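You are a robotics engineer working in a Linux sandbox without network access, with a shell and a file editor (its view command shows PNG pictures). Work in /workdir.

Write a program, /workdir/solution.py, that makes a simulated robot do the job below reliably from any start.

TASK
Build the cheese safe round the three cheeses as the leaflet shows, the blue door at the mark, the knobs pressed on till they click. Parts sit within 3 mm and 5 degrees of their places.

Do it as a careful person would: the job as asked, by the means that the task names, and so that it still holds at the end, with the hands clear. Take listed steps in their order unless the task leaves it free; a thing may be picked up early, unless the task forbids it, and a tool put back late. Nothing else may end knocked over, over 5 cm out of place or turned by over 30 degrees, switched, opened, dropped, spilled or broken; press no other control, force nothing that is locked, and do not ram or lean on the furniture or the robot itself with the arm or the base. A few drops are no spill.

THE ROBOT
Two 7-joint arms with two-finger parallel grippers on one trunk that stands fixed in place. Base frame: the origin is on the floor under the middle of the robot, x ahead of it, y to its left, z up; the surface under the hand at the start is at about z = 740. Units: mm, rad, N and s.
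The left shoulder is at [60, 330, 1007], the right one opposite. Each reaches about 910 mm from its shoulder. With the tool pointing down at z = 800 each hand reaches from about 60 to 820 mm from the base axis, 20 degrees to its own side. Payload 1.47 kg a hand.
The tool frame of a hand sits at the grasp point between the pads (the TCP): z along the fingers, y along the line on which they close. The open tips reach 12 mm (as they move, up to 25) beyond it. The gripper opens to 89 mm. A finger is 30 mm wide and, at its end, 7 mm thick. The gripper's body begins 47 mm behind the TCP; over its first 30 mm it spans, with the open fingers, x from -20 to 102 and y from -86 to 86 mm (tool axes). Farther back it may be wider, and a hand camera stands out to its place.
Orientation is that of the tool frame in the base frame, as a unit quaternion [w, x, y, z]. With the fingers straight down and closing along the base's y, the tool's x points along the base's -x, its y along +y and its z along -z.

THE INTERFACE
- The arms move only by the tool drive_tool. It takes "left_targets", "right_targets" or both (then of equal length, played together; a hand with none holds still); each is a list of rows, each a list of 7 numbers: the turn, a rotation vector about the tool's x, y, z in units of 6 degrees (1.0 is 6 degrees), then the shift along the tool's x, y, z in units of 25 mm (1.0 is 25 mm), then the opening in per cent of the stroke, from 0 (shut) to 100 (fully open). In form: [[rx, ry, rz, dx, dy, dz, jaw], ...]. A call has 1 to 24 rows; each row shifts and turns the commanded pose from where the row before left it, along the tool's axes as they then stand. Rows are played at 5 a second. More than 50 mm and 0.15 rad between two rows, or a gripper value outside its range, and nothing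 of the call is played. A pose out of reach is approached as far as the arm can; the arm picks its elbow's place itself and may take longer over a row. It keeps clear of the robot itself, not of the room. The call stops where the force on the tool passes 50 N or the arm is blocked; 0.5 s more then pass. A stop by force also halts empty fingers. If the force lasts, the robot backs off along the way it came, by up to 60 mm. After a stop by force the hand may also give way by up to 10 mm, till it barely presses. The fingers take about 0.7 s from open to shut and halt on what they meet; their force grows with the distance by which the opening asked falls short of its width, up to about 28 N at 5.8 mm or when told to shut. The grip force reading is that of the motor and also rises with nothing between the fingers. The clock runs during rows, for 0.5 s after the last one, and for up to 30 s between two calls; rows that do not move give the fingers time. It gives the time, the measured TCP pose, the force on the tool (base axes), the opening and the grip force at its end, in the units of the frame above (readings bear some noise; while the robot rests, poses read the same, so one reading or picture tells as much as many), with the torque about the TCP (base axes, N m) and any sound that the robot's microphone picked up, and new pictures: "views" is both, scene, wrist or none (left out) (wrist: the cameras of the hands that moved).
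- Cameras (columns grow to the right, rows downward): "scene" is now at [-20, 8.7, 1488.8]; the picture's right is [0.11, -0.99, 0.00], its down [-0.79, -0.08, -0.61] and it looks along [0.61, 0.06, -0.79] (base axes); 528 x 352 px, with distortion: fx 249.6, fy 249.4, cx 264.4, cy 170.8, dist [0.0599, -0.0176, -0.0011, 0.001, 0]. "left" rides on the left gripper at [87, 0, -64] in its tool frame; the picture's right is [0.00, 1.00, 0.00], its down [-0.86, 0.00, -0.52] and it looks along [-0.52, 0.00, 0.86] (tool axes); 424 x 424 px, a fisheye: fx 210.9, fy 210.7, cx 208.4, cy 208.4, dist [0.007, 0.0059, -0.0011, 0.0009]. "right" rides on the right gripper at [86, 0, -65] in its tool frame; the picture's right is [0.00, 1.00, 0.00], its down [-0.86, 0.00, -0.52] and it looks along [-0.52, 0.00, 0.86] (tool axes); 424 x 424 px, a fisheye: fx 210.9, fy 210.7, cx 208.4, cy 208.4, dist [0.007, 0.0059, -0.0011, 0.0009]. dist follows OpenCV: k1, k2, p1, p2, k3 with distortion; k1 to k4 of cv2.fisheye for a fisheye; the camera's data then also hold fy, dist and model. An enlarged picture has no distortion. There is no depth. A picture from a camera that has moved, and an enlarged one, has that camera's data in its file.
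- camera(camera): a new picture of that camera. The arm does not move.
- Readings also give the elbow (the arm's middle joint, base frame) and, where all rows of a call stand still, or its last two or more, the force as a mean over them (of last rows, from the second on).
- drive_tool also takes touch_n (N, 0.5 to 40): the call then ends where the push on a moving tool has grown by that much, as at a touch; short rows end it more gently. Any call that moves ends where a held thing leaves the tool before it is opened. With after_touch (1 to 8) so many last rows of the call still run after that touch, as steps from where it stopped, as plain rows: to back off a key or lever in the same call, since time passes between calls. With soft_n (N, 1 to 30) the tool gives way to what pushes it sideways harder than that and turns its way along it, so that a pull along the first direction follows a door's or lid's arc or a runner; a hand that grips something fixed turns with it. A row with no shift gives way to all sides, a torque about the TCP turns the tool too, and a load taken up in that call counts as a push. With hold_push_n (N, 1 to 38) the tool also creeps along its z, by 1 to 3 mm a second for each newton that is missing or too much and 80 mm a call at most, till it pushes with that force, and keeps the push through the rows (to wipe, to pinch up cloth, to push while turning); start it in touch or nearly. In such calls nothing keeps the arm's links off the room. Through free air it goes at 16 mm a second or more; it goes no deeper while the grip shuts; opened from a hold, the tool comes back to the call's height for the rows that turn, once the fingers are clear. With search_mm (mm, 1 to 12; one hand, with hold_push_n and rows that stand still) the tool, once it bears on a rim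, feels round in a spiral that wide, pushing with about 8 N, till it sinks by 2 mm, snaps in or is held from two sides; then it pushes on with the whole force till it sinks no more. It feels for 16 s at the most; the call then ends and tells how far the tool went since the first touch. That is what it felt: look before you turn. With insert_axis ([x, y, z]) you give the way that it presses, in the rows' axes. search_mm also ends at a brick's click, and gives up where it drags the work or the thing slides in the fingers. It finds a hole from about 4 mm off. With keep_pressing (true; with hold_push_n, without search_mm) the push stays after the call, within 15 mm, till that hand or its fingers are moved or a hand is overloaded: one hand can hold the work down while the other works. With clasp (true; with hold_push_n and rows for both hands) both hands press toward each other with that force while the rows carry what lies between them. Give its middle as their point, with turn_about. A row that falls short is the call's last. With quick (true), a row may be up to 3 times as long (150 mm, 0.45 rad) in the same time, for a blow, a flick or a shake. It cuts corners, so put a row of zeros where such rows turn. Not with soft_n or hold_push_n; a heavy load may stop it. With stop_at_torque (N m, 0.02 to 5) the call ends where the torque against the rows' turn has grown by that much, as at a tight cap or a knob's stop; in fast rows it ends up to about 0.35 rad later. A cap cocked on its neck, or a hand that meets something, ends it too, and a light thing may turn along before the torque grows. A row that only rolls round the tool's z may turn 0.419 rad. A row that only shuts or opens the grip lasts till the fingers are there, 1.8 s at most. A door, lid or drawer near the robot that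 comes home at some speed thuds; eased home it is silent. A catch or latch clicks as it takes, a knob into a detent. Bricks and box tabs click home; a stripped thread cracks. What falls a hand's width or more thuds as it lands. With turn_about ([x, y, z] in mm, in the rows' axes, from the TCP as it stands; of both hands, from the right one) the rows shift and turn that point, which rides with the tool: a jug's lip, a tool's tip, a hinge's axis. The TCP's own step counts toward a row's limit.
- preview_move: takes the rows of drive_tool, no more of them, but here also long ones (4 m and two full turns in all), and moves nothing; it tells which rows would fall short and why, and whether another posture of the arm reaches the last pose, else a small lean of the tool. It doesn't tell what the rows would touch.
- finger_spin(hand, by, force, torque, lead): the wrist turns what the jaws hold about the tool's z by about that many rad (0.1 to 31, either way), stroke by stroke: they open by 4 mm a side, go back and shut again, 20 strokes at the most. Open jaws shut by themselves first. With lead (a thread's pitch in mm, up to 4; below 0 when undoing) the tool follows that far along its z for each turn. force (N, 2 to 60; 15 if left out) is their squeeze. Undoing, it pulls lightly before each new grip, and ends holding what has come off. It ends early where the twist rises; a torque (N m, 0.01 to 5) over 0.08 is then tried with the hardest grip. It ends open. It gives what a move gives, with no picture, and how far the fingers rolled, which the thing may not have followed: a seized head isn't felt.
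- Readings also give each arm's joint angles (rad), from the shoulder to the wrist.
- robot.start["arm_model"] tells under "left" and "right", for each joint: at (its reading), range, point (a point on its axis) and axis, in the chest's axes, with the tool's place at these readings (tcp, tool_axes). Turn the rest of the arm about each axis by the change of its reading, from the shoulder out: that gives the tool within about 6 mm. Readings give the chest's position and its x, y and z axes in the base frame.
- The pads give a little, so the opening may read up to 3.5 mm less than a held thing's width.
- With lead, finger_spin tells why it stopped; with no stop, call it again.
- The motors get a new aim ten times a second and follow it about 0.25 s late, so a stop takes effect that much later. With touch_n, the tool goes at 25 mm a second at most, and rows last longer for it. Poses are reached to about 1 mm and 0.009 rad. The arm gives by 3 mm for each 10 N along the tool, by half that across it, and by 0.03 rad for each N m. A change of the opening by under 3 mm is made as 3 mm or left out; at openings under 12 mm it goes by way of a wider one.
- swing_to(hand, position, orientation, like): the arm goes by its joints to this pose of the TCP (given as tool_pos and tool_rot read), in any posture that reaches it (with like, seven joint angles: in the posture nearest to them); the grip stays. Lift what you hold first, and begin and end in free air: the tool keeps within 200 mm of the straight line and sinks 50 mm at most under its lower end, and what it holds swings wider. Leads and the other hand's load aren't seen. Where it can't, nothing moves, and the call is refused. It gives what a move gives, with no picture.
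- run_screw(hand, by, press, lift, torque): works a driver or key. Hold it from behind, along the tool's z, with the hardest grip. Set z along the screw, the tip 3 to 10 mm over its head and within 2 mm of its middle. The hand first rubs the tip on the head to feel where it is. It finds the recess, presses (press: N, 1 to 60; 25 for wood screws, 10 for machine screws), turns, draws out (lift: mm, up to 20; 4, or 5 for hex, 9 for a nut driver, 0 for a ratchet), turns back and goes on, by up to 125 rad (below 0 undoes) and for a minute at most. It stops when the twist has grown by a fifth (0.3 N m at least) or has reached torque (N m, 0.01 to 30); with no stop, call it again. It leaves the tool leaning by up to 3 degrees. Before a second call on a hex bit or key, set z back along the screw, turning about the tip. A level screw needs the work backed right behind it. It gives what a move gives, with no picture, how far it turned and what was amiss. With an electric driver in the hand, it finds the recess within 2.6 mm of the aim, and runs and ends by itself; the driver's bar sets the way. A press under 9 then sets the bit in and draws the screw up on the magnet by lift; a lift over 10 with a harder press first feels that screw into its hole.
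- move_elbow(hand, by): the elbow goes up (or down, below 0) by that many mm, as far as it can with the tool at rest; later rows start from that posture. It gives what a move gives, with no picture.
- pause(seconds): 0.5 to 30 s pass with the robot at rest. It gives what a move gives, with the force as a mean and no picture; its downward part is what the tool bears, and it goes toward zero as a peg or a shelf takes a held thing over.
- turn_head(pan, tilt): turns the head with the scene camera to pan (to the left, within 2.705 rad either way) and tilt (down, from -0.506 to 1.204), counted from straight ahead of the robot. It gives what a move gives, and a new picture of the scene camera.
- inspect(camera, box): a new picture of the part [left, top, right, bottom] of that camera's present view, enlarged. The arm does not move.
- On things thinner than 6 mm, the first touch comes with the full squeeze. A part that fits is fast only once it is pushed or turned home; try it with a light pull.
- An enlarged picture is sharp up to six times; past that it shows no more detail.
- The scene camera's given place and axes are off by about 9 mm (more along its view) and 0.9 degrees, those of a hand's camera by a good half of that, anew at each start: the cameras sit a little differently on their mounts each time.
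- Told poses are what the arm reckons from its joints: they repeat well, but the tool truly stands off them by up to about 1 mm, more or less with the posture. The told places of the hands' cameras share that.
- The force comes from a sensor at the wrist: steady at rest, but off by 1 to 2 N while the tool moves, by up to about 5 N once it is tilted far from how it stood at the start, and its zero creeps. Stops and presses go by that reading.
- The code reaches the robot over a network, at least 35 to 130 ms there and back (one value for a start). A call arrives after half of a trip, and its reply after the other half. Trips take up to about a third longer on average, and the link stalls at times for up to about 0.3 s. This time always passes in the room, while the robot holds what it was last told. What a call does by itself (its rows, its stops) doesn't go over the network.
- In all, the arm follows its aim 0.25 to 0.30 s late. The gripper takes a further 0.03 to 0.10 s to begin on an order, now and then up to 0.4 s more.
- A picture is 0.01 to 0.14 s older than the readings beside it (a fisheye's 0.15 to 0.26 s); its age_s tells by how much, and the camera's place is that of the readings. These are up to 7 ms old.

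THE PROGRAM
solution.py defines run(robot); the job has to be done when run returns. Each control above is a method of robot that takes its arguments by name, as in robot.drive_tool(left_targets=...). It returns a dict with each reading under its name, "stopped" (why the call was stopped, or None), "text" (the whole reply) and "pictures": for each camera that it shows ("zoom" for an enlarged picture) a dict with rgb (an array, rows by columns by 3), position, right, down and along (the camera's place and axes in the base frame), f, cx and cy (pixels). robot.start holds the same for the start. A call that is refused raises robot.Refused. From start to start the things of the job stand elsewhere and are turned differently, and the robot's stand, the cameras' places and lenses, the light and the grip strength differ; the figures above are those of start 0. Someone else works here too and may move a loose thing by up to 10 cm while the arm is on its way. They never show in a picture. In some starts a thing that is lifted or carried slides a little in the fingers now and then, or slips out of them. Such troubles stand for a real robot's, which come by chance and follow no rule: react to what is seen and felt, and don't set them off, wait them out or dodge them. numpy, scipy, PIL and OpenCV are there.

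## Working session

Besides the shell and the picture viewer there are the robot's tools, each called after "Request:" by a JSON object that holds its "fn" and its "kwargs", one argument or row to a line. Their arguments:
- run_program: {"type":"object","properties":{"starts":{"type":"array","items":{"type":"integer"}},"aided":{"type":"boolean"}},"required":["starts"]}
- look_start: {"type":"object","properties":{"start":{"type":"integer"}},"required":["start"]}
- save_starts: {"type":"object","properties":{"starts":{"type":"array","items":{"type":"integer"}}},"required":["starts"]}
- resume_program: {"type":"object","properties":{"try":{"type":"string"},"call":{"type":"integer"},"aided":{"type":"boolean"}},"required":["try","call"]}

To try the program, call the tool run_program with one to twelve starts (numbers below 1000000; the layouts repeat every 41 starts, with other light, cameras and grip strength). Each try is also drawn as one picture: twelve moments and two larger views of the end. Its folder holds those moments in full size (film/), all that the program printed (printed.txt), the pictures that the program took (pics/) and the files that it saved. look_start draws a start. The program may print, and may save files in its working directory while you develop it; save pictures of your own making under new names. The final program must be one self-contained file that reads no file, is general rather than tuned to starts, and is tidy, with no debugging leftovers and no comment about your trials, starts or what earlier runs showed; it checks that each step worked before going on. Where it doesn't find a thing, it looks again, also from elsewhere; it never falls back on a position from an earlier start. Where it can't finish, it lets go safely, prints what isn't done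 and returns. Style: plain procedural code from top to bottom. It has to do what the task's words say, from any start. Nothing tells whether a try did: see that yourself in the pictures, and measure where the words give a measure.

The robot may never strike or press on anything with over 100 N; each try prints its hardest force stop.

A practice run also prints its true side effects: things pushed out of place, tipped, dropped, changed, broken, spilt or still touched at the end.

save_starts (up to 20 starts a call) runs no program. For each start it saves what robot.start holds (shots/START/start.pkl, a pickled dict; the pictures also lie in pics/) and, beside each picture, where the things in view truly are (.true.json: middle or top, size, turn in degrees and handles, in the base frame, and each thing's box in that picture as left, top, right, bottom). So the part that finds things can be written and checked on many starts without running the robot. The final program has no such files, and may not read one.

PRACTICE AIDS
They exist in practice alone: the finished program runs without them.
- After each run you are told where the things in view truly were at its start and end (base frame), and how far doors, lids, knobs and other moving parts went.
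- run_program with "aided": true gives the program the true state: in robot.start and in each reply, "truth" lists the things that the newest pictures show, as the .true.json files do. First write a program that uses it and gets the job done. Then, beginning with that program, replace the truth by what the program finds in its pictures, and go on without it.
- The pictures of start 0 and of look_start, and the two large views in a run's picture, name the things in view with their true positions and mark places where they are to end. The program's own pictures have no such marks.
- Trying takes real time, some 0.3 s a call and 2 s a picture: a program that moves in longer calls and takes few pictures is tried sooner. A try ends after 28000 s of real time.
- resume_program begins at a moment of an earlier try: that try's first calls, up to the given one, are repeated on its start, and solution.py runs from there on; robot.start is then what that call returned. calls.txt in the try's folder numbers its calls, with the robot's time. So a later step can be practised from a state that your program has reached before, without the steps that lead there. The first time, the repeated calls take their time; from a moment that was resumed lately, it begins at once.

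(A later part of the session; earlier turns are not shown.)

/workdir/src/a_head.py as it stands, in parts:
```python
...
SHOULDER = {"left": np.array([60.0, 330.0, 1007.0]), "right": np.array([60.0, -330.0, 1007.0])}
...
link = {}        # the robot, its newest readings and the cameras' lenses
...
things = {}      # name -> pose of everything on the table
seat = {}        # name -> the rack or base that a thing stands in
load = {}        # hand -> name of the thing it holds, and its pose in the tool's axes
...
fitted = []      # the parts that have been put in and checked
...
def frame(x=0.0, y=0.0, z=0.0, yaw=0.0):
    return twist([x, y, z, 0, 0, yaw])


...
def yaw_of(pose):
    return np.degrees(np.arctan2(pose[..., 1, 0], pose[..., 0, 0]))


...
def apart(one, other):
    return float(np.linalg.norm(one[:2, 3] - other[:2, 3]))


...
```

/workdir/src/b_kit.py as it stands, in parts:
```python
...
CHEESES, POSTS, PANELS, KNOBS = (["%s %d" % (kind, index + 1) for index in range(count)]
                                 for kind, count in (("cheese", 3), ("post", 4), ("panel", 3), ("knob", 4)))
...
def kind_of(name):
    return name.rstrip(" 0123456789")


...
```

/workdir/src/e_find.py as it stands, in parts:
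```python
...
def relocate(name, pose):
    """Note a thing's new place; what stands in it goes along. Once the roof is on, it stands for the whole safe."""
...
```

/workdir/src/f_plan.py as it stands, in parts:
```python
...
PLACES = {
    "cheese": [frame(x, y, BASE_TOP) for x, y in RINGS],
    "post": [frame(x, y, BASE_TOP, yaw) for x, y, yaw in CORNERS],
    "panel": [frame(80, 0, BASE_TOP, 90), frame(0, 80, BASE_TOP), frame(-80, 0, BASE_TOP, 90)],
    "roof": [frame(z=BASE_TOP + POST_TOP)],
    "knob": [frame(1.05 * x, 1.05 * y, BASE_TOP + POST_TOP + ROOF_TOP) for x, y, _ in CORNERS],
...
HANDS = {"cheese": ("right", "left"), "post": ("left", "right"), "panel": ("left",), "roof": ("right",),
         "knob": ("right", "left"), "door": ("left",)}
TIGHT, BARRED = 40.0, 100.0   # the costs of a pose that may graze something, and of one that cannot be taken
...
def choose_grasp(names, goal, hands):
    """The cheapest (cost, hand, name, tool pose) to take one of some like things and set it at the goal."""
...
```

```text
....................................................................................................................................................................................................................................................................................................................................................................................................................................................................
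.......................................................................................................................................................................................................................................................................................................................................................................................................................................................................................................................................................................................................................................................................................................................................................................................................................................................................................................................................................................................................................................
.......................................................................................................................................................................................................................................................................................................................................................................................................................................................................................................................................................................................................................................................................................................................................................................................................................................................................................................................................................................................................................................
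== end 932.4 real 1844 fitted 16 troubles None

start 198: the program ran to its end; ended at 1117 s after 772 calls; force stops 0; side effects: none; picture: runs/057_start198/film.png
truly, at the start (base frame, mm): cheese safe base middle [780.0, -2.0, 757.0], turned -77.0 degrees; small round cheese middle [564.0, -228.0, 758.0], turned 56.0 degrees; small round cheese middle [564.0, -319.0, 758.0], turned -74.0 degrees; small round cheese middle [650.0, -570.0, 758.0], turned -8.0 degrees; grooved post middle [554.0, 361.0, 831.0], turned -79.0 degrees; grooved post middle [565.0, 302.0, 831.0], turned -79.0 degrees; grooved post middle [577.0, 243.0, 831.0], turned 101.0 degrees; grooved post middle [588.0, 184.0, 831.0], turned 11.0 degrees; gauze panel middle [701.0, 254.0, 810.0], turned -65.0 degrees; gauze panel middle [739.0, 272.0, 810.0], turned -65.0 degrees; gauze panel middle [778.0, 290.0, 810.0], turned -65.0 degrees; sliding door panel middle [817.0, 308.0, 829.0], turned -65.0 degrees; cheese safe roof middle [758.0, -338.0, 757.0], turned 103.0 degrees; post knob middle [569.0, 35.0, 750.0], turned -7.0 degrees; post knob middle [612.0, 31.0, 750.0], turned -105.0 degrees; post knob middle [601.0, -122.0, 750.0], turned -44.0 degrees
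truly, at the end (base frame, mm): cheese safe base middle [600.0, 10.0, 757.0], turned -90.0 degrees; small round cheese middle [633.0, 11.0, 788.0], turned 57.0 degrees; small round cheese middle [570.0, -25.0, 788.0], turned -73.0 degrees; small round cheese middle [570.0, 46.0, 788.0], turned -83.0 degrees; grooved post middle [520.0, 89.0, 837.0], turned -89.0 degrees; grooved post middle [520.0, -71.0, 837.0], turned 0.0 degrees; grooved post middle [681.0, -70.0, 837.0], turned 90.0 degrees; gauze panel middle [680.0, 10.0, 834.0], turned -90.0 degrees; gauze panel middle [601.0, -71.0, 834.0], turned 0.0 degrees; gauze panel middle [601.0, 89.0, 834.0], turned -180.0 degrees; sliding door panel middle [519.0, 9.0, 853.0], turned -90.0 degrees; cheese safe roof middle [600.0, 9.0, 917.0], turned -90.0 degrees; post knob middle [684.0, 93.0, 921.0], turned 59.0 degrees; post knob middle [516.0, 93.0, 921.0], turned -84.0 degrees; post knob middle [516.0, -75.0, 921.0], turned -49.0 degrees; post knob middle [685.0, -74.0, 921.0], turned -118.0 degrees
......................................................................................................................................................................................................................................................................................................................
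.......................................................................................................................................................................................................................................................................................................................................................................................................................................................................................................................................................................................................................................................................................................................................................................................................................................................................................................................................................................................................................................
.......................................................................................................................................................................................................................................................................................................................................................................................................................................................................................................................................................................................................................................................................................................................................................................................................................................................................................................................................................................................................................................
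== end 1117.2 real 2090 fitted 16 troubles [(508, 'the second corner does not find its groove'), (572, 'the roof slipped out of the fingers'), (655, 'the knob slipped out of the fingers')]

start 171: the program ran to its end; ended at 906 s after 591 calls; force stops 0; side effects: none; picture: runs/057_start171/film.png
truly, at the start (base frame, mm): cheese safe base middle [659.0, 78.0, 757.0], turned -139.0 degrees; small round cheese middle [432.0, -143.0, 758.0], turned 122.0 degrees; small round cheese middle [477.0, -235.0, 758.0], turned -80.0 degrees; small round cheese middle [448.0, -362.0, 758.0], turned -122.0 degrees; grooved post middle [550.0, 503.0, 831.0], turned -88.0 degrees; grooved post middle [552.0, 443.0, 831.0], turned -88.0 degrees; grooved post middle [553.0, 383.0, 831.0], turned 92.0 degrees; grooved post middle [555.0, 323.0, 831.0], turned 2.0 degrees; gauze panel middle [669.0, 356.0, 810.0], turned -97.0 degrees; gauze panel middle [711.0, 350.0, 810.0], turned -97.0 degrees; gauze panel middle [752.0, 345.0, 810.0], turned -97.0 degrees; sliding door panel middle [796.0, 339.0, 829.0], turned -97.0 degrees; cheese safe roof middle [666.0, -281.0, 757.0], turned 29.0 degrees; post knob middle [482.0, 95.0, 750.0], turned -178.0 degrees; post knob middle [463.0, 131.0, 750.0], turned 7.0 degrees; post knob middle [464.0, 50.0, 750.0], turned -134.0 degrees
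truly, at the end (base frame, mm): cheese safe base middle [538.0, 70.0, 757.0], turned -89.0 degrees; small round cheese middle [570.0, 71.0, 788.0], turned 123.0 degrees; small round cheese middle [508.0, 33.0, 788.0], turned -79.0 degrees; small round cheese middle [507.0, 107.0, 788.0], turned -46.0 degrees; grooved post middle [620.0, -9.0, 837.0], turned 91.0 degrees; grooved post middle [457.0, 148.0, 837.0], turned -90.0 degrees; grooved post middle [459.0, -12.0, 838.0], turned 1.0 degrees; gauze panel middle [619.0, 71.0, 834.0], turned -89.0 degrees; gauze panel middle [540.0, -10.0, 834.0], turned 1.0 degrees; gauze panel middle [538.0, 150.0, 834.0], turned 1.0 degrees; sliding door panel middle [458.0, 68.0, 853.0], turned -89.0 degrees; cheese safe roof middle [538.0, 69.0, 917.0], turned -89.0 degrees; post knob middle [624.0, -13.0, 921.0], turned -166.0 degrees; post knob middle [622.0, 155.0, 921.0], turned -11.0 degrees; post knob middle [453.0, 152.0, 921.0], turned -133.0 degrees; post knob middle [455.0, -16.0, 921.0], turned 20.0 degrees
....................................................................................................................................................................................................................................................................................................................................................................................................................................................................
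.......................................................................................................................................................................................................................................................................................................................................................................................................................................................................................................................................................................................................................................................................................................................................................................................................................................................................................................................................................................................................................................
.......................................................................................................................................................................................................................................................................................................................................................................................................................................................................................................................................................................................................................................................................................................................................................................................................................................................................................................................................................................................................................................
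== end 905.9 real 1797 fitted 16 troubles None
```

```bash
cd /workdir; grep -n "grasp cost.*roof\|site\|TROUBLE\|## step 1[3-9]" runs/057_start204/printed.txt | cut -c1-190 | head -20; for d in 057_start163 056_start122 050_start81 049_start40; do echo $d; grep "grasp cost.*roof\|  site" runs/$d/printed.txt | cut -c1-170; done; grep -A1 "^== 12" runs/057_start204/printed.txt | cut -c1-900; sed -n 1207,1221p src/../solution.py; sed -n '/^def strain/,/^def cells/p' solution.py; sed -n '/^def pick_up/,/^def stand_up/p' solution.py; sed -n '/^def site_strain/,/^def free_place/p' solution.py
```

```text
80:  site [530.  40.] from [674.63 -23.85] turn 3 strain [123.13] ['knob 1', 'knob 2', 'knob 4']
380:## step 13 install_roof
388:!! [423] t=678.7 TROUBLE ('no hand can take a roof to its place',) in pick_up < install < install_roof < persist < persist < build
409:!! [435] t=694.2 TROUBLE ('no hand can take a roof to its place',) in pick_up < install < install_roof < persist < persist < build
430:!! [447] t=709.9 TROUBLE ('no hand can take a roof to its place',) in pick_up < install < install_roof < persist < persist < build
451:!! [459] t=725.7 TROUBLE ('no hand can take a roof to its place',) in pick_up < install < install_roof < persist < persist < build
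472:!! [471] t=741.2 TROUBLE ('no hand can take a roof to its place',) in pick_up < install < install_roof < persist < persist < build
493:!! [483] t=756.9 TROUBLE ('no hand can take a roof to its place',) in pick_up < install < install_roof < persist < persist < build
514:!! [495] t=772.8 TROUBLE ('no hand can take a roof to its place',) in pick_up < install < install_roof < persist < persist < build
535:!! [507] t=788.4 TROUBLE ('no hand can take a roof to its place',) in pick_up < install < install_roof < persist < persist < build
556:!! [519] t=803.9 TROUBLE ('no hand can take a roof to its place',) in pick_up < install < install_roof < persist < persist < build
057_start163
  site [530.  40.] from [672.84 -22.61] turn 3 strain [26.25] ['knob 1', 'knob 2', 'knob 4']
  [424] grasp cost 8.7 right roof at [ 808.03 -315.36  740.  ] tilt 20
056_start122
  site [530.  40.] from [673.11 -24.22] turn 3 strain [26.27] ['knob 1', 'knob 2', 'knob 4']
  [413] grasp cost 8.8 right roof at [ 809.85 -316.34  740.  ] tilt 20
050_start81
  site [530.  40.] from [672.22 -23.43] turn 3 strain [26.12] ['knob 1', 'knob 3', 'knob 4']
  [412] grasp cost 8.7 right roof at [ 808.61 -316.06  740.  ] tilt 20
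049_start40
  site [530.  40.] from [672.68 -23.95] turn 3 strain [26.23] ['knob 2', 'knob 3', 'knob 4']
  [415] grasp cost 8.7 right roof at [ 808.79 -316.41  740.  ] tilt 20
== 12: call 417 t=664.4 real 1248 q [0.52 0.24 0.25]
## step 13 install_roof
# Grasps as (cost, tool pose). Deep ones come cheapest, since a thing may slide in the fingers.
GRIPS = {
    "cheese": [(abs(tilt) / 8, pinch(6, 50, 0, tilt)) for tilt in (0, 12, -12, 24)],
    "post": [(abs(tilt) / 6 + (46 - depth) / 3, pinch(POST_TOP - depth - abs(tilt) / 4, 24, yaw, tilt))
             for depth in (46, 36, 24) for yaw in (0, 90, 180, 270) for tilt in (0, 12, -12, 24, -24)],
    "panel": [(abs(tilt) / 5 + x / 15 + (38 - depth) / 4, pinch(PANEL_TOP - depth, 6, 0, tilt, x))
              for depth in (38, 30, 20)
              for tilt, x in ((0, 0), (7, 0), (-7, 0), (-14, 10), (0, 46), (-7, 42), (-14, 36), (-21, 35))],
    "roof": [(abs(tilt) / 6, pinch(ROOF_TOP + 1.5, 14, yaw, tilt)) for yaw in (0, 180) for tilt in (0, 10, -10, 20)],
    "knob": [(abs(tilt) / 6 + x / 2, pinch(2.5, 19, 0, tilt, x))
             for tilt, x in ((0, 0), (12, 0), (-12, 0), (24, 0), (-24, 0), (36, 0), (-12, 9), (-22, 10))],
    "door": [(abs(tilt) / 6 + (36 - depth) / 2, pinch(DOOR_TOP - depth, 14, 0, tilt))
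             for depth in (36, 29) for tilt in (0, 8, -8, 16, 24)]
    + [(16 + abs(tilt) / 8, pinch(DOOR_FRAME + 1.5, 2 * HALF_BLOCK, 90, tilt)) for tilt in (0, 8, 16, 24, -8, -16)],
}
def strain(hand, poses):
    """How ill tool poses suit an arm: near 0 if they are easy, BARRED if they cannot be taken."""
    spare, turn = spare_reach(hand, poses), np.abs(wrist_turn(hand, poses))
    return 3 * ramp(spare, 35, 5) + (turn / 140) ** 2 + 6 * ramp(turn, 140, 165) + BARRED * ((spare < 5) | (turn > 165))


def best_pose(hand, poses, lift, width, solids):
    """The cheapest (cost, pose) of some tool poses, from each of which the hand has to rise by `lift`."""
    body, best = hand_points(width), (BARRED, poses[0])
    costs = [strain(hand, raised(pose, lift)) + abs(wrap(yaw_of(pose) - yaw_of(tool(hand)))) / 200 for pose in poses]
    for index in np.argsort(costs):
        if costs[index] < best[0]:
            room = room_for(body, poses[index], solids)
            tight = 4 * ramp(room, 16, 2) + (room < 2) * (TIGHT - 8 * room)
            best = min(best, (costs[index] + tight, poses[index]), key=lambda option: option[0])
    return best


def best_hold(hand, kind, pose, grasp, lift, solids):
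    """The cheapest (cost, tool pose) that holds a thing of some kind standing at `pose` by a given grasp."""
    turns = SAME_TURNS[kind] if abs(pose[2, 2]) > 0.9 else (0,)
    return best_pose(hand, [pose @ frame(yaw=turn) @ grasp for turn in turns], lift, handling(kind, grasp)[1], solids)


def best_delivery(hand, names, goal, grasp):
    """The cheapest (cost, tool pose) to set one of some like things at its goal.
    With the door, the fingers may meet the roof."""
    kind = kind_of(names[0])
    return best_hold(hand, kind, goal, grasp, HANDLING[kind][4], all_but(*names, *["roof"] * (kind == "door")))


def choose_grasp(names, goal, hands):
    """The cheapest (cost, hand, name, tool pose) to take one of some like things and set it at the goal."""
    kind, best = kind_of(names[0]), (BARRED, None, None, None)
    for hand, (cost, grasp) in itertools.product(hands, (LYING_GRIPS if lying(names[0]) else GRIPS)[kind]):
        cost, grasp = cost + 2.0 * (hand != link["at work"]), inv(things[names[0]]) @ footing(names[0]) @ grasp
        if cost < best[0] and goal is not None:
            cost += best_delivery(hand, names, goal, grasp)[0]
        for name in names:
            if cost < best[0]:
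                more, pose = best_hold(hand, kind, things[name], grasp, handling(kind, grasp)[2], all_but(name))
                more += apart(pose, tool(hand)) / 300
                best = min(best, (cost + more, hand, name, pose), key=lambda option: option[0])
    return best


def cells(points):
def pick_up(names, goal, hands):
    """Take one of some like things, by a grasp that suits its goal. One that has toppled is first stood up."""
    if not names:
        raise Trouble("a part is not to be found")
    for _ in range(9):
        toppled = [name for name in names if lying(name)][:1]
        _, hand, name, pose = choose_grasp(toppled, None, SHOULDER) if toppled else choose_grasp(names, goal, hands)
        if hand is None:
            raise Trouble("no hand can take a %s to its place" % kind_of(names[0]))
        grasp = inv(things[name]) @ pose
        jaw[hand], above = handling(kind_of(name), grasp)[1:3]
        take_turn(hand)
        hover(hand, things[name] @ grasp, 170 if name == "roof" or (toppled and name in POSTS) else above)
        if not locate(hand, name):
            continue
        if apart(things[name] @ grasp, pose) < 1.5 or room_for(body_of(hand), things[name] @ grasp, all_but(name)) > 2:
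            take(hand, name, grasp)
            if not toppled:
                return hand
            stand_up(hand)
    raise Trouble("the %s does not stay in place" % kind_of(name))


def stand_up(hand):
def site_strain(sites):
    """How hard it would be to build on the base at each of some poses."""
    total = 0.0
    for kind in ("post", "panel", "roof", "knob", "door"):
        for place in PLACES[kind]:
            over, costs = sites @ raised(place, HANDLING[kind][4]), []
            for hand, (cost, grasp) in itertools.product(HANDS[kind], GRIPS[kind]):
                grasps = np.array([frame(yaw=turn) @ grasp for turn in SAME_TURNS[kind][::6 if kind == "knob" else 1]])
                if kind in things:
                    cost += strain(hand, raised(things[kind] @ grasps, handling(kind, grasp)[2])).min()
                costs += [cost + strain(hand, over @ turned) for turned in grasps]
            total += (0.3 if kind in ("post", "knob") else 1.0) * np.min(costs, axis=0)
    return total


def choose_site():
    """Where to build: the path of the base to a place that both hands reach well, as short as may be."""
    base, fixed = things["base"], solids_of(["post rack", "panel rack", "roof", "leaflet"])
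    spots = lattice(np.arange(420, 660, 10), np.arange(-180, 180, 10), [0])
    yaws = [yaw_of(base)] + [yaw for yaw in range(-180, 180, 15) if abs(wrap(yaw - yaw_of(base))) < 120]
    sites = np.tile(np.array([frame(z=TABLE, yaw=yaw) for yaw in yaws]), (len(spots), 1, 1, 1))
    sites[..., :2, 3] = spots[:, None, :2]
    sites = np.concatenate([[base], sites.reshape(-1, 4, 4)])
    corners = lattice([-105, 105], [-105, 105], [0]) @ sites[:, :3, :3].transpose(0, 2, 1) + sites[:, None, :3, 3]
    room, inside = base_room(sites, fixed), on_table(corners).min(1)
    usable = (room > 8) & (inside > -10)
    usable[0] = True
    sites, room, inside = sites[usable], room[usable], inside[usable]
    costs = (site_strain(sites) + 4 * ramp(room, 35, 8) + 5 * ramp(inside, 20, -10)
             + np.linalg.norm(sites[:, :2, 3] - base[:2, 3], axis=1) / 100
             + np.abs(wrap(yaw_of(sites) - yaw_of(base))) / 40)
    stuck = {name for name in loose(CHEESES + KNOBS) if choose_grasp([name], None, ("right",))[0] > TIGHT}
    best = (np.inf, [base])
    for index in np.argsort(costs)[:600]:
        if costs[index] >= best[0]:
            break
        room, path = slide_path(sites[index], fixed) if index else (20.0, [base])
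        blockers = in_the_way(path)
        cost = costs[index] + 6 * ramp(room, 18, 2) + 0.8 * len(blockers) + 20 * len(stuck.intersection(blockers))
        if cost < best[0] and room > 4:
            cost += 2 + 0.3 * sliding_grip(path)[0] if index else 0
            best = min(best, (cost, path), key=lambda option: option[0])
    return best[1]


def free_place(hand, name, near, path):
```

View /workdir/runs/057_start204/film.png

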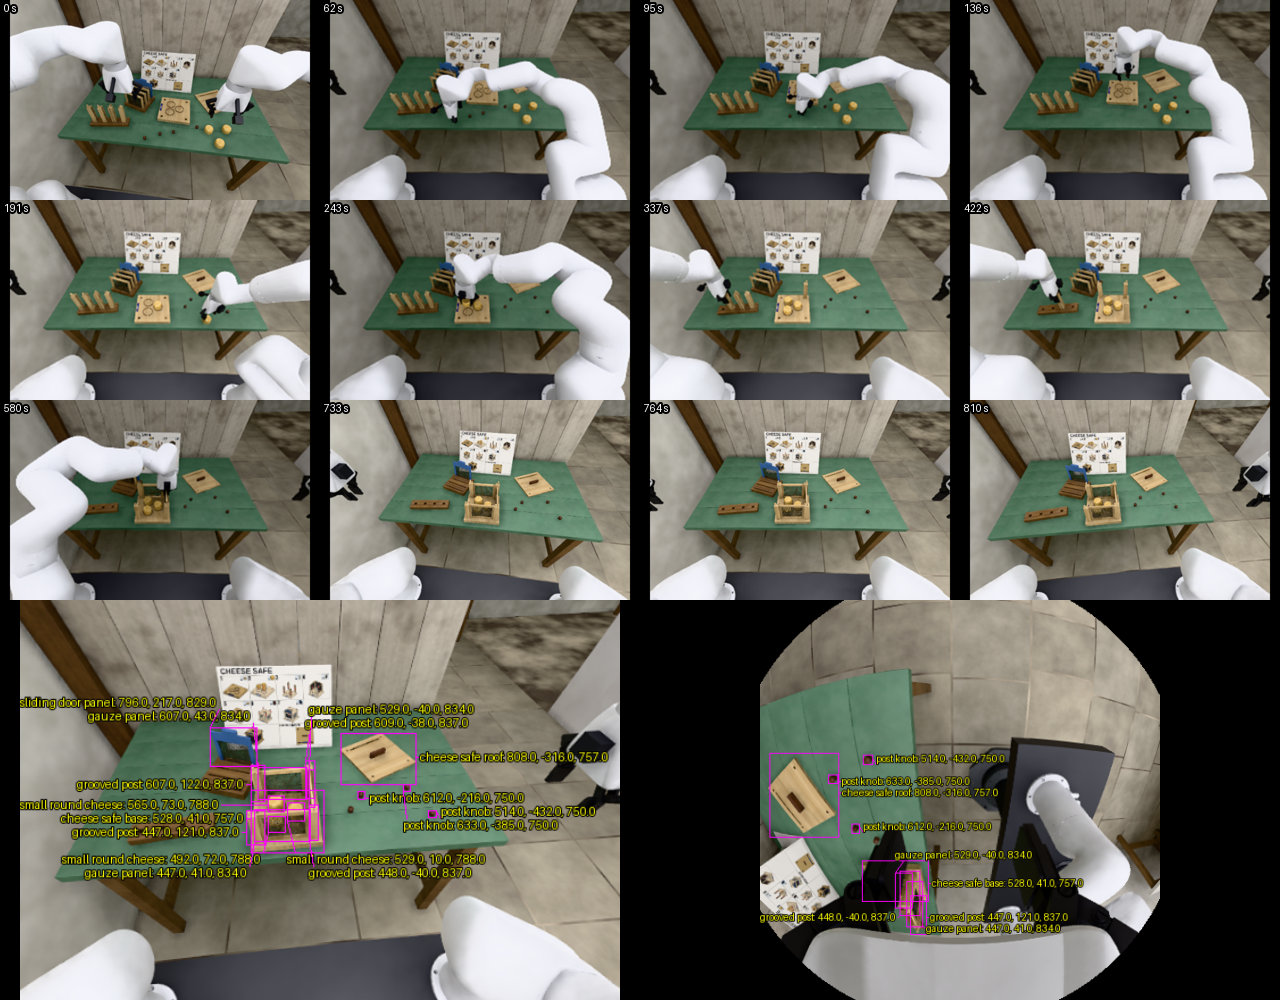

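```bash
cd /workdir && grep "^base" runs/057_start204/printed.txt | tail -1 | tr '|' '\n' | grep roof; cat dev/p2.py; cat dev/lay.py | head -40; sed -n '/^def pinch/,/^HANDLING/p' solution.py; sed -n '/^def take(/,/^def pick_up/p' solution.py; sed -n '/^def fit_load/,/^def edge_on/p' solution.py; sed -n 1245,1254p solution.py;  sed -n '/^def finger_reach/,/^def picture/p' solution.py
```

```text
 roof 811.2,-316.2,115.4 
# offline planner over known layouts, optionally perturbed; reports any part without a grasp
exec(open('/workdir/dev/off.py').read())
link['now']={}; link['at work']='right'
def parkall():
  for h in SHOULDER:
    P=park_pose(h); link['now'][h+'_tool_pos']=P[:3,3]; link['now'][h+'_tool_rot']=np.roll(Rotation.from_matrix(P[:3,:3]).as_quat(),1); link['now'][h+'_gripper_width']=88
parkall()
L=pickle.load(open('/workdir/dev/layouts.pkl','rb'))
def desc(c,h,n,pose):
    if h is None: return 'NONE'
    g=inv(things[n])@pose
    return f"{c:.0f}"+(h[0] if h not in HANDS[kind_of(n)][:1] else '')+('E' if by_ends(n,g) else '')+('X' if kind_of(n)=='panel' and abs(g[0,3])>20 else '')
def plan(tag):
    link['at work']='right'; t=time.time()
    b=things['base']; path=choose_site(); t=time.time()-t; site=path[-1]; bl=in_the_way(path)
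    g=sliding_grip(path) if len(path)>1 else (0,None,None)
    out=f"{tag} site {site[:2,3].round()} yaw {yaw_of(site):.0f} turn {wrap(yaw_of(site)-yaw_of(b)):.0f} strain {site_strain(site[None])[0]:.1f} slide {g[0]:.1f} {g[1]} {g[2]} blk {len(bl)} {t:.0f}s |"
    for n in bl: things[n]=free_place('right',n,things[n],path)
    things['base']=site
    for names in (CHEESES,POSTS,PANELS,['roof'],KNOBS,['door']):
        kind=kind_of(names[0]); todo=list(names); out+=' '+kind[:2]+':'
        for p in sorted(PLACES[kind],key=lambda place:-apart(site@place,frame(*SHOULDER['left']))):
            if kind=='post':
                keepp={n:things[n] for n in todo}; rs=[]
                for q in (0,90,180,270):
                    for n in todo: things[n]=keepp[n]@frame(yaw=q)
                    r=choose_grasp(todo,site@p,HANDS[kind]); rs.append((r[0],desc(*r),r))
                things.update(keepp); _,d,r=max(rs,key=lambda x:x[0]); out+=' '+d
            else:
                r=choose_grasp(todo,site@p,HANDS[kind]); out+=' '+desc(*r)
            n=r[2] or todo[0]; todo.remove(n); things[n]=site@p; seat[n]='base'; fitted.append(n); link['at work']=r[1] or link['at work']
    print(out,flush=True)
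if __name__=='__main__':
  for s in (map(int,sys.argv[1:]) if sys.argv[1:] else sorted(L)):
    things.clear(); seat.clear(); fitted.clear(); things.update(L[s][0]); seat.update(L[s][1]); link['edge']=L[s][2]
    plan(s)
exec(open('/workdir/dev/off.py').read())
import os
L={}
for f in sorted(glob.glob('/workdir/runs/0[23]*/state_01.pkl')):
    s=int(f.split('start')[1].split('/')[0])%41
    st=pickle.load(open(f,'rb'))
    if 'edge' in st['link'] and 'door' in st['things'] and 'leaflet' in st['things'] and len(st['things'])==20: L[s]=(st['things'],st['seat'],st['link']['edge'])
link['now']={}; link['at work']='right'
for h in SHOULDER:
    P=park_pose(h); link['now'][h+'_tool_pos']=P[:3,3]; link['now'][h+'_tool_rot']=np.roll(Rotation.from_matrix(P[:3,:3]).as_quat(),1); link['now'][h+'_gripper_width']=88
for s in range(12):
    if s in L: continue
    things.clear(); seat.clear(); mount['scene']=np.zeros(6)
    pics=[picture(p,'scene') for p in pickle.load(open(f'runs/009_start{s}/survey.pkl','rb'))]
    things['base']=[frame(*x['centre'][:2],740,x['yaw']) for x in truth(s) if 'base' in x['name']][0]; register_head(pics); find_edge(pics); survey(pics); [refine(pics,n) for n in ("roof",*RACKED)]
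    L[s]=(dict(things),dict(seat),link['edge'])
pickle.dump(L,open('/workdir/dev/layouts.pkl','wb'))
for s in sorted(L):
    T=L[s][0]; d=T['door']; v=d[:2,3]-[60,330]
    print(s,len(T),'door dist %.0f'%np.linalg.norm(v),'oblique %.0f'%wrap(yaw_of(d)+90-np.degrees(np.arctan2(v[1],v[0]))),'best spare',round(max(spare_reach('left',raised(d@pinch(128,14,y,t),32)) for y in(0,180) for t in (0,7,14,21))),'roof',T['roof'][:2,3].round(),'base',T['base'][:2,3].round(),'edge',np.round(L[s][2],2))
def pinch(low, width, yaw=0.0, tilt=0.0, x=0.0, y=0.0):
    """Tool pose that holds a thing of some width with the lowest corner of the fingers at the height `low`."""
    lean = np.radians(tilt)
    return grip(x, y, low + 15 * abs(np.sin(lean)) + 8 * np.cos(lean), yaw, tilt) @ frame(z=8 - finger_reach(width))


# For each kind: its width in the jaws, their opening round it, how far the empty hand stays above its grip,
# how far it is lifted to come free, and how high it is held over its place.
HANDLING = {"cheese": (50, 68, 48, 25, 80), "post": (24, 42, 79, 30, 46), "panel": (6, 22, 52, 32, 160),
def take(hand, name, grasp):
    """Grip a thing whose place is known, and lift it free."""
    width, wide, above, free, _ = handling(kind_of(name), grasp)
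    pose = things[name] @ grasp
    travel(hand, raised(pose, above))
    if drive(hand, [pose], 5.0, touch_n=6.0):
        early = tool(hand)[2, 3] - pose[2, 3]
        rise(hand, above - early if early > 6 else 2.5)
        if early > 6:
            raise Trouble("the fingers met something on their way to the %s" % kind_of(name))
    set_jaw(hand, LIGHT_GRIP.get(kind_of(name), 0.0))
    if empty(hand, kind_of(name)) or not -4.5 < opening(hand) - width < (10.0 if lying(name) else 3.0):
        let_go(hand, wide, above)
        raise Trouble("the fingers missed the %s" % kind_of(name))
    held = inv(tool(hand)) @ things[name]
    held[1, 3] = inv(grasp)[1, 3]
    load[hand], link["taken from"] = (name, held), (things.pop(name), seat.pop(name, None))
    link.setdefault(("home", name), link["taken from"])
    fallen.discard(name)
    if rise(hand, free, 10.0):
        raise Trouble("the %s does not come free" % kind_of(name))


def pick_up(names, goal, hands):
def fit_load(hand, pic, held, span, slack):
    """Lay the held thing on a picture, first across the jaws and then between them. Gives its pose in the
    tool's axes and its merit: the share of its edges that was found, less a little for having slid,
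    most of all sideways."""
    name, before = load[hand]
    kind, pose = kind_of(name), tool(hand) @ held
    free = np.array([1, 1, 1, 1, kind not in ROUND, 1])
    across = np.array([0, 1, 0, 1, 0, 1])
    for wide, near in ((span * across, slack * across), (span * free * (1 - across), slack * free)):
        pose, share = fit([pic], kind, pose, wide, near, HELD_EDGES.get(kind), all_but(), inv(held))
    slide = untwist(inv(tool(hand)) @ pose @ inv(before))
    way = tool(hand)[:3, :3] @ slide[:3]
    return inv(tool(hand)) @ pose, share - 0.003 * (abs(way[2]) + 3 * np.hypot(*way[:2]) + abs(slide[4]))


def search_load(hand, pic, slack):
    """Find the held thing in a picture, wherever in the jaws it may have slid."""
    name, held = load[hand]
    depths, tips = ((0, 10), (0,)) if kind_of(name) in ROUND else (range(0, 45, 11), range(-24, 25, 8))
    starts = [twist([x, 0, z, 0, tip, 0]) @ held for x in (0, -10, 10) for z in depths for tip in tips]
    for count in (6, 2, 1):
        found = sorted((fit_load(hand, pic, start, [6, 0, 7, 0, 5, 0], slack) for start in starts),
                       key=lambda one: -one[1])
        starts = [pose for pose, _ in found[:count]]
    if found[0][1] < (0.58 if pic["camera"] == "scene" else 0.45):
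        raise Trouble("the %s is not seen in the fingers" % kind_of(name))
    load[hand] = name, starts[0]


def edge_on(hand):
def fit_load(*a):
    global fit
    f,fit=fit,_fit
    try: r=_fl(*a)
    finally: fit=f
    DBG['merit']=r[1]; return r
def _note(what,hand,before,pic):
    name,held=load[hand]; DBG['n']+=1
    print(f"  [{DBG['calls']}] {what}#{DBG['n']} {name} slid {untwist(held@inv(before))} merit {DBG['merit']:.2f} {tru(tool(hand)@held,kind_of(name))}")
    k=kind_of(name); Image.fromarray(draw(pic,[((k,tool(hand)@held,HELD_EDGES.get(k),all_but()),(255,0,255))])).save(f"fit{DBG['n']:03d}.jpg",quality=88)
    pickle.dump(({k:v for k,v in pic.items() if k not in('soft','colours')},hand,name,before,tool(hand),dict(things),dict(mount)),open(f"held{DBG['n']:03d}.pkl",'wb'))
_sl=search_load
def search_load(hand,pic,slack):
    b=load[hand][1]
    try: _sl(hand,pic,slack)
    finally: _note('head' if pic['camera']=='scene' else 'hand',hand,b,pic)
_lk=look
def look(*a):
    DBG['pic']=_lk(*a); return DBG['pic']
_ml=measure_load
def measure_load(hand):
    n,b=load[hand]; _ml(hand)
    if kind_of(n)=='panel': _note('edge',hand,b,DBG['pic'])
_rise=rise
def rise(hand,height,pace=20.0,**o):
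    r=_rise(hand,height,pace,**o)
    if o.get('touch_n')==6.0: print(f"  [{DBG['calls']}] pushed: lowest {lowest(hand):.1f} F {force(hand)} tilt {180-lean_of(tool(hand)):.0f}")
    return r
# ---- dev tail
_persist=persist
DBG['step']=0; DBG['skip']=0
def persist(step,*a):
    DBG['step']+=1
    if DBG['step']<=DBG['skip']: return
    label=f"{DBG['step']:02d}"
    what=step.__name__+(' '+kind_of(a[0][0]) if step.__name__=='install' else '')
    print('## step',label,what)
    r=_persist(step,*a); keep(label)
    if DBG['step']<=2: show()
    return r
_init=Trouble.__init__
def _tinit(self,*a):
    DBG.setdefault('tr',[]).append((DBG['calls'],a[0][:50])); _init(self,*a); fr=traceback.extract_stack()[:-1]
    print(f"!! [{DBG['calls']}] t={link['now']['time_s']} TROUBLE {a} in",' < '.join(f.name for f in fr[::-1][:6]))
Trouble.__init__=_tinit
_cg=choose_grasp
def choose_grasp(names,goal,hands):
    r=_cg(names,goal,hands)
    if goal is not None and r[1]: print(f"  [{DBG['calls']}] grasp cost {r[0]:.1f} {r[1]} {r[2]} at {things[r[2]][:3,3]} tilt {np.degrees(np.arccos(min(1,-r[3][2,2]))):.0f}")
    return r
_cs=choose_site
def choose_site():
    p=_cs(); print('  site',p[-1][:2,3],'from',p[0][:2,3],'turn',round(wrap(yaw_of(p[-1])-yaw_of(p[0]))),'strain',site_strain(p[-1][None]),in_the_way(p)); return p
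_fo=follow
def follow(pics,name):
    b=things[name][:2,3].copy(); r=_fo(pics,name); print(f"  [{DBG['calls']}] follow {name} {r} {b} -> {things[name][:2,3]}")
    if DBG['save']: pickle.dump([{k:v for k,v in p.items() if k not in('soft','colours')} for p in pics],open(f"follow{DBG['calls']:03d}.pkl",'wb'))
    return r
_ov=overview
def overview():
    pics=_ov(); pickle.dump([{k:v for k,v in p.items() if k not in('soft','colours')} for p in pics],open(f"survey{DBG['calls']:03d}.pkl",'wb')); return pics
_run=run
RESUME=None
def run(robot):
    global wake
    if RESUME:
        DBG['skip']=RESUME[1]; wake=lambda r: restore(r,f'/workdir/runs/{RESUME[0]}/state_{RESUME[1]:02d}.pkl')
    try: _run(robot)
    except Exception: traceback.print_exc(file=__import__('sys').stdout); print('!! CRASH')
    show(); print(('.'*999+'\n')*3+'== end',link['now']['time_s'],'real',round(time.time()-DBG['t0']),'fitted',len(fitted),'troubles',DBG.get('tr'))
    "panel": [frame(80, 0, BASE_TOP, 90), frame(0, 80, BASE_TOP), frame(-80, 0, BASE_TOP, 90)],
    "roof": [frame(z=BASE_TOP + POST_TOP)],
    "knob": [frame(1.05 * x, 1.05 * y, BASE_TOP + POST_TOP + ROOF_TOP) for x, y, _ in CORNERS],
    "door": [frame(0, -80, BASE_TOP)],
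}
HANDS = {"cheese": ("right", "left"), "post": ("left", "right"), "panel": ("left",), "roof": ("right",),
         "knob": ("right", "left"), "door": ("left",)}
TIGHT, BARRED = 40.0, 100.0   # the costs of a pose that may graze something, and of one that cannot be taken


def finger_reach(opening):
    """How far the finger tips stand beyond the tool point."""
    return np.sqrt(55.0 ** 2 - (opening / 2 - 8.6) ** 2) - 30.0


def hand_solids(opening):
    half, tip = opening / 2, finger_reach(opening)
    solids = [box(-30, 30, -53, 53, -150, -49), box(-52, -30, -20, 20, -120, -70), box(-45, 45, -45, 45, -280, -140)]
    for y0, y1, z0, z1, x in ((half, half + 7, tip - 10, tip, 15), (half, half + 11, tip - 46, tip - 10, 15),
                              (half / 2 + 3, half + 22, tip - 56, tip - 46, 14),
                              (half / 2 + 3, half + 38, tip - 64, tip - 56, 10),
                              (half / 2 + 3, 60 + 0.31 * opening, tip - 90, tip - 64, 10)):
        solids += [box(-x, x, y0, y1, z0, z1), box(-x, x, -y1, -y0, z0, z1)]
    return solids


CAMERA_SOLIDS = [box(72, 103, -12, 12, -90, -50), box(30, 75, -6, 6, -125, -80)]


# ---------------------------------------------------------------- seeing

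def picture(raw, camera):
```

```bash
cd /workdir && cat > dev/t51.py <<'E'
import sys
sys.argv=sys.argv[:1]+sys.argv[1:]
src=open('/workdir/dev/p2.py').read().split("if __name__")[0]; exec(src)
import os
A={}
for f in sorted(glob.glob('/workdir/runs/0[345]*/state_02.pkl')):
    s=int(f.split('start')[1].split('/')[0])%41
    try: st=pickle.load(open(f,'rb'))
    except Exception: continue
    if 'edge' in st['link'] and len(st['things'])==20: A[s]=(st['things'],st['seat'],st['link']['edge'],f)
pickle.dump(A,open('/workdir/dev/layouts2.pkl','wb'))
print(len(A),sorted(set(range(41))-set(A)))
def margin(name,goals,hand):
    home=things[name]; v=home[:2,3]-np.array(SHOULDER[hand][:2]); v/=np.linalg.norm(v)
    keep=dict(things); best=-5
    for d in (0,3,6,10,15,20,30,45,60,80,100):
        holder=seat.get(name,name)
        things.update(keep); relocate(holder,frame(*v*d)@things[holder])
        solids=all_but
        ok=all(choose_grasp([name],g,HANDS[kind_of(name)])[0]<BARRED for g in goals)
        if not ok: break
        best=d
    things.update(keep); return best
def one(s):
    things.clear(); seat.clear(); fitted.clear(); things.update(A[s][0]); seat.update(A[s][1]); link['edge']=A[s][2]
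    things.pop('leaflet'); site=things['base']; out=f"{s:2d} roof {things['roof'][:2,3].round()} {yaw_of(things['roof']):5.0f}"
    out+=f" m {margin('roof',[site@PLACES['roof'][0]],'right'):4d}"
    out+=' | ch '+' '.join(f"{margin(n,[None],'right'):3d}" for n in CHEESES)
    out+=' | kn '+' '.join(f"{margin(n,[None],'right'):3d}" for n in KNOBS)
    out+=' | post '+' '.join(f"{margin(n,[None],'left'):3d}" for n in POSTS)
    out+=' | pan'
    for n in sorted(PANELS,key=lambda n:apart(things[n],frame(*SHOULDER['left']))):
        out+=f" {margin(n,[None],'left'):3d}"; things.pop(n); seat.pop(n)
    out+=f" | door {margin('door',[site@PLACES['door'][0]],'left'):3d}"
    return out
from multiprocessing import Pool
with Pool(os.cpu_count()) as p:
    for o in p.map(one,sorted(A)): print(o)
E
nproc; OMP_NUM_THREADS=1 timeout 560 python dev/t51.py
```

```text
2
39 [6, 8]
 0 roof [ 757. -372.]  -164 m  100 | ch 100 100 100 | kn  80 100 100 100 | post 100 100 100 100 | pan 100 100  60 | door  45
 1 roof [ 712. -273.]   153 m  100 | ch 100 100  80 | kn 100 100 100 100 | post 100 100 100 100 | pan 100 100 100 | door 100
 2 roof [ 708. -252.]   111 m   80 | ch 100 100 100 | kn 100 100 100 100 | post 100 100 100 100 | pan 100 100  80 | door 100
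 3 roof [ 670. -318.]  -171 m  100 | ch 100 100  30 | kn 100 100 100  60 | post 100 100 100 100 | pan 100 100 100 | door 100
 4 roof [ 721. -244.]   -10 m  100 | ch 100 100 100 | kn 100 100 100 100 | post 100 100 100 100 | pan  80  45  10 | door  60
 5 roof [ 624. -332.]  -120 m  100 | ch 100 100 100 | kn 100 100 100 100 | post 100 100 100 100 | pan 100 100 100 | door 100
 7 roof [ 668. -281.]    30 m  100 | ch 100 100 100 | kn 100 100 100 100 | post 100 100 100 100 | pan 100  60  20 | door  60
 9 roof [ 730. -335.]    -5 m  100 | ch 100 100 100 | kn 100 100 100 100 | post 100 100 100 100 | pan 100  80  45 | door  80
10 roof [ 481. -211.]   -87 m  100 | ch 100 100 100 | kn 100 100 100 100 | post 100 100 100 100 | pan 100 100 100 | door 100
11 roof [ 650. -319.]   102 m  100 | ch 100 100 100 | kn 100 100 100 100 | post 100 100 100 100 | pan 100 100  60 | door 100
12 roof [ 786. -214.]   175 m   60 | ch 100 100 100 | kn 100 100 100 100 | post 100 100 100 100 | pan 100 100  60 | door  80
13 roof [ 618. -339.]  -125 m  100 | ch 100 100 100 | kn 100 100 100 100 | post 100 100 100 100 | pan 100 100  80 | door 100
14 roof [ 700. -283.]    11 m  100 | ch 100 100 100 | kn 100 100 100 100 | post 100 100 100 100 | pan 100 100  60 | door  80
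15 roof [ 589. -313.]     4 m  100 | ch 100 100 100 | kn 100 100 100 100 | post 100 100 100 100 | pan 100 100 100 | door 100
16 roof [ 535. -233.]    90 m  100 | ch 100 100 100 | kn 100  80 100 100 | post 100 100 100 100 | pan 100 100 100 | door 100
17 roof [ 663. -357.]  -152 m  100 | ch 100 100 100 | kn 100 100  45 100 | post 100 100 100 100 | pan 100 100 100 | door 100
18 roof [ 627. -293.]   179 m  100 | ch 100 100 100 | kn 100 100 100 100 | post 100 100 100 100 | pan 100 100 100 | door 100
19 roof [ 566. -287.]    95 m  100 | ch 100 100 100 | kn 100 100 100 100 | post 100 100 100 100 | pan 100 100 100 | door 100
20 roof [ 669. -175.]     1 m  100 | ch 100 100 100 | kn 100 100 100 100 | post 100 100 100 100 | pan 100 100 100 | door 100
21 roof [ 718. -234.]  -106 m   80 | ch 100 100  80 | kn  45 100 100 100 | post 100 100 100 100 | pan 100 100 100 | door 100
22 roof [ 645. -170.]    -0 m  100 | ch 100  60 100 | kn  60 100 100 100 | post 100 100 100 100 | pan 100  80  45 | door  80
23 roof [ 587. -466.]   -29 m  100 | ch 100 100 100 | kn 100 100 100 100 | post 100 100 100 100 | pan 100 100 100 | door 100
24 roof [ 723. -385.]    77 m   60 | ch 100 100 100 | kn 100 100 100 100 | post 100 100 100 100 | pan 100 100 100 | door 100
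25 roof [ 577. -184.]    87 m  100 | ch 100 100 100 | kn 100 100 100 100 | post 100 100 100 100 | pan 100 100 100 | door 100
26 roof [ 707. -196.]     1 m  100 | ch 100 100 100 | kn 100 100 100 100 | post 100 100 100 100 | pan 100 100  80 | door  80
27 roof [ 758. -453.]   141 m   80 | ch 100 100 100 | kn 100 100 100 100 | post 100 100 100 100 | pan 100  80  45 | door  45
28 roof [ 588. -241.]    -8 m  100 | ch 100 100 100 | kn  80 100 100 100 | post 100 100 100 100 | pan 100 100  80 | door 100
29 roof [ 610. -301.]  -112 m  100 | ch 100 100 100 | kn 100 100 100 100 | post 100 100 100 100 | pan 100 100  80 | door 100
30 roof [ 650. -287.]   131 m  100 | ch 100 100  60 | kn 100 100 100 100 | post 100 100 100 100 | pan 100 100 100 | door 100
31 roof [ 601. -420.]  -166 m  100 | ch 100 100 100 | kn 100 100 100 100 | post 100 100 100 100 | pan 100 100 100 | door 100
32 roof [ 681. -238.]  -176 m  100 | ch 100 100 100 | kn 100 100 100 100 | post 100 100 100 100 | pan 100  80  45 | door  80
33 roof [ 590. -232.]  -140 m  100 | ch  20 100 100 | kn 100 100  80 100 | post 100 100 100 100 | pan 100 100 100 | door 100
34 roof [ 758. -337.]   103 m   30 | ch 100 100 100 | kn 100 100 100 100 | post 100 100 100 100 | pan 100  80  30 | door  30
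35 roof [ 638. -394.]  -173 m  100 | ch 100 100 100 | kn 100 100 100 100 | post 100 100 100 100 | pan 100  80  45 | door  80
36 roof [ 760. -388.]    74 m   20 | ch 100 100 100 | kn 100 100 100 100 | post 100 100 100 100 | pan 100 100 100 | door 100
37 roof [ 690. -507.]   -32 m  100 | ch 100 100 100 | kn 100 100 100 100 | post 100 100 100 100 | pan  80  45  10 | door  60
38 roof [ 595. -245.]   171 m  100 | ch 100 100 100 | kn 100 100 100 100 | post 100 100 100 100 | pan 100 100 100 | door 100
39 roof [ 544. -194.]   170 m  100 | ch 100 100 100 | kn 100 100 100 100 | post 100 100 100 100 | pan 100 100 100 | door 100
40 roof [ 811. -316.]   115 m   -5 | ch 100 100 100 | kn 100 100 100 100 | post 100 100 100 100 | pan 100  45  15 | door  45
```

```bash
cd /workdir && grep -h "follow .* True" runs/0[345]*/printed.txt | awk '{print $3}' | sort | uniq -c; grep -n "by_ends\|handling(\|HANDLING\[" solution.py | cut -c1-150; sed -n '/^def let_go/,/^def present/p' solution.py; sed -n 160,166p solution.py; sed -n '/^def wrist_of/,/^def spare_reach/p' solution.py; sed -n '/^def grip(/,/^def box/p' solution.py; cat dev/x_slide.py | head -30
```

```text
     52 base
     10 cheese
     42 knob
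      5 panel
      1 post
      3 roof
650:    return opening(hand) < max(HANDLING[kind][0] / 2, jaw[hand] + 0.9)
668:        set_jaw(hand, HANDLING[kind_of(name)][1])
1162:    return kind_of(name) in ("panel", "door") and not by_ends(name, inv(held))
1255:def by_ends(kind, grasp):
1259:def handling(kind, grasp):
1261:    return (2 * HALF_BLOCK, 70, 36) + HANDLING[kind][3:] if by_ends(kind, grasp) else HANDLING[kind]
1285:    return best_pose(hand, [pose @ frame(yaw=turn) @ grasp for turn in turns], lift, handling(kind, grasp)[1], solids)
1292:    return best_hold(hand, kind, goal, grasp, HANDLING[kind][4], all_but(*names, *["roof"] * (kind == "door")))
1304:                more, pose = best_hold(hand, kind, things[name], grasp, handling(kind, grasp)[2], all_but(name))
1399:            over, costs = sites @ raised(place, HANDLING[kind][4]), []
1403:                    cost += strain(hand, raised(things[kind] @ grasps, handling(kind, grasp)[2])).min()
1472:    width, wide, above, free, _ = handling(kind_of(name), grasp)
1503:        jaw[hand], above = handling(kind_of(name), grasp)[1:3]
1522:    width, wide, above = HANDLING[kind][:3]
1556:    let_go(hand, *handling(kind_of(name), inv(held))[1:3])
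1613:    height = KNOB_LIFT + 6 if name in KNOBS else HANDLING[kind_of(name)][4]
1646:        return set_in(hand, goal, HANDLING[kind_of(name)][3], 4.0, holder=holder)
1845:        back = frame(y=-24 * np.sign(grasp[1, 0]), z=HANDLING["door"][4])
def let_go(hand, wide, above):
    load.pop(hand, None)
    set_jaw(hand, wide)
    hold = within_reach(hand, raised(tool(hand), above), 2.0)
    drive(hand, [hold], 20.0)


def release(hand, pose, holder=None):
    """Leave the held thing standing at a pose."""
    name, held = load[hand]
    things[name] = pose
    if holder:
        seat[name] = holder
    let_go(hand, *handling(kind_of(name), inv(held))[1:3])
    return name


def settle(hand, goal, point=(0, 0, 0), within=(0.6, 0.6, 1.0)):
    """Bring the held thing to a pose, so that one point of it is true within some mm along the thing's axes."""
    held = load[hand][1]
    drive(hand, [goal @ inv(held)], 15.0)
    for _ in range(7):
        miss = apply(goal, point) - apply(tool(hand) @ held, point)
        if (np.abs(miss @ goal[:3, :3]) < within).all():
            break
        drive(hand, [frame(*miss) @ tool(hand)])


def lower(hand, goal, touch):
    """Lower the held thing till it bears. Tells how far above its goal it stays."""
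    held = load[hand][1]
    rise(hand, goal[2, 3] - 10.0 - (tool(hand) @ held)[2, 3], 4.0, touch_n=touch)
    return (tool(hand) @ held)[2, 3] - goal[2, 3]


def set_in(hand, goal, clear, touch, point=(0, 0, 0), holder="base"):
    """Lower the held thing into its place from `clear` mm above it. Where it bears too early, try round about."""
    for x, y in [(0, 0), (0, 0), *circle(0, 0, 2.7, 0, 6)[[0, 2, 4, 1, 3, 5], :2]]:
        settle(hand, raised(goal @ frame(x, y), clear), point)
        height = lower(hand, goal, touch)
        if height < 3.5:
            return release(hand, goal, holder)
        rise(hand, max(clear - height, 0.0) + 5.0)
        measure_load(hand)
    raise Trouble("the %s does not go into its place" % kind_of(load[hand][0]))


def present(hand, pose):

BASE_TOP, POST_TOP, PIN_TOP, TENON = 30.0, 130.0, 151.0, 16.0
HALF_PANEL, PANEL_TOP, DOOR_FRAME, DOOR_TOP, HALF_BLOCK = 72.4, 128.0, 147.0, 166.0, 26.0
ROOF_TOP, HANDLE_TOP, CHEESE_TOP, KNOB_TOP = 10.0, 34.0, 36.0, 21.0
CHEESES, POSTS, PANELS, KNOBS = (["%s %d" % (kind, index + 1) for index in range(count)]
                                 for kind, count in (("cheese", 3), ("post", 4), ("panel", 3), ("knob", 4)))
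RINGS = [(0.0, 31.5), (-36.4, -31.5), (36.4, -31.5)]
def wrist_of(hand, pose):
    return pose[..., :3, 3] - HAND_LENGTH * pose[..., :3, 2] - SHOULDER[hand]


def heading(hand, pose):
    wrist = wrist_of(hand, pose)
    return np.degrees(np.arctan2(wrist[..., 1], wrist[..., 0]))


def wrist_turn(hand, pose):
    return wrap(yaw_of(pose) - heading(hand, pose))


def spare_reach(hand, pose):
def grip(x=0.0, y=0.0, z=0.0, yaw=0.0, tilt=0.0):
    """Tool pointing down with its camera on the side `yaw`; a positive tilt lifts the camera."""
    return frame(x, y, z, yaw) @ pitch(-tilt) @ np.diag([1.0, -1.0, -1.0, 1.0])


def box(x0, x1, y0, y1, z0, z1):
DBG['save']=False
def build():
    for hand in SHOULDER: swing(hand, park_pose(hand), plain_posture(hand, park_pose(hand)))
    pics=overview(); survey(pics)
    T=[t for t in link['robot'].start['truth'] if 'grooved' in t['name']]
    assert len(T)==4
    for n in POSTS:
        t=min(T,key=lambda t:np.linalg.norm(np.array(t['centre'][:2])-things[n][:2,3])); things[n]=frame(*t['centre'][:2],t['centre'][2]-67.5,t['yaw']); seat.pop(n)
    link['at work']=hand='left'
    GRIPS['post']=[(0,pinch(POST_TOP-72,24,yaw,45)) for yaw in (0,90,180,270)]
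    c,_,name,pose=choose_grasp(POSTS,None,('left',)); print('@@ grasp',c,name)
    jaw[hand]=42; home=things.pop(name); hover(hand,pose,110); print('@@',drive(hand,[pose],5.0,touch_n=6.0),tool(hand)[:3,3]-pose[:3,3])
    def height():
        r=call('camera',camera='scene'); T=[t for t in r['truth'] if 'grooved' in t['name']]
        t=min(T,key=lambda t:np.linalg.norm(np.array(t['centre'][:2])-home[:2,3])); return t['centre'][2]-67.5-home[2,3]
    out=[]
    for i in range(22):
        set_jaw(hand,0.0); z0=tool(hand)[2,3]; rise(hand,30,10.0); up=raised(pose,100)
        drive(hand,[up,raised(up,40),up]+[frame(0,-30,20)@up,up]*2+[raised(up,40),up],15.0); call('pause',seconds=4)
        s=tool(hand)[2,3]-z0-height(); out.append(round(s)); 
        if opening(hand)<12: out[-1]='OUT'; s=0
        drive(hand,[raised(pose,s+20)],20.0); rise(hand,-22,4.0,touch_n=6.0); set_jaw(hand,42.0); drive(hand,[pose],10.0,touch_n=8.0)
        if abs(height())>3: out.append('lost'); break
    print('@@ slides',out); DBG['tr']=out
```

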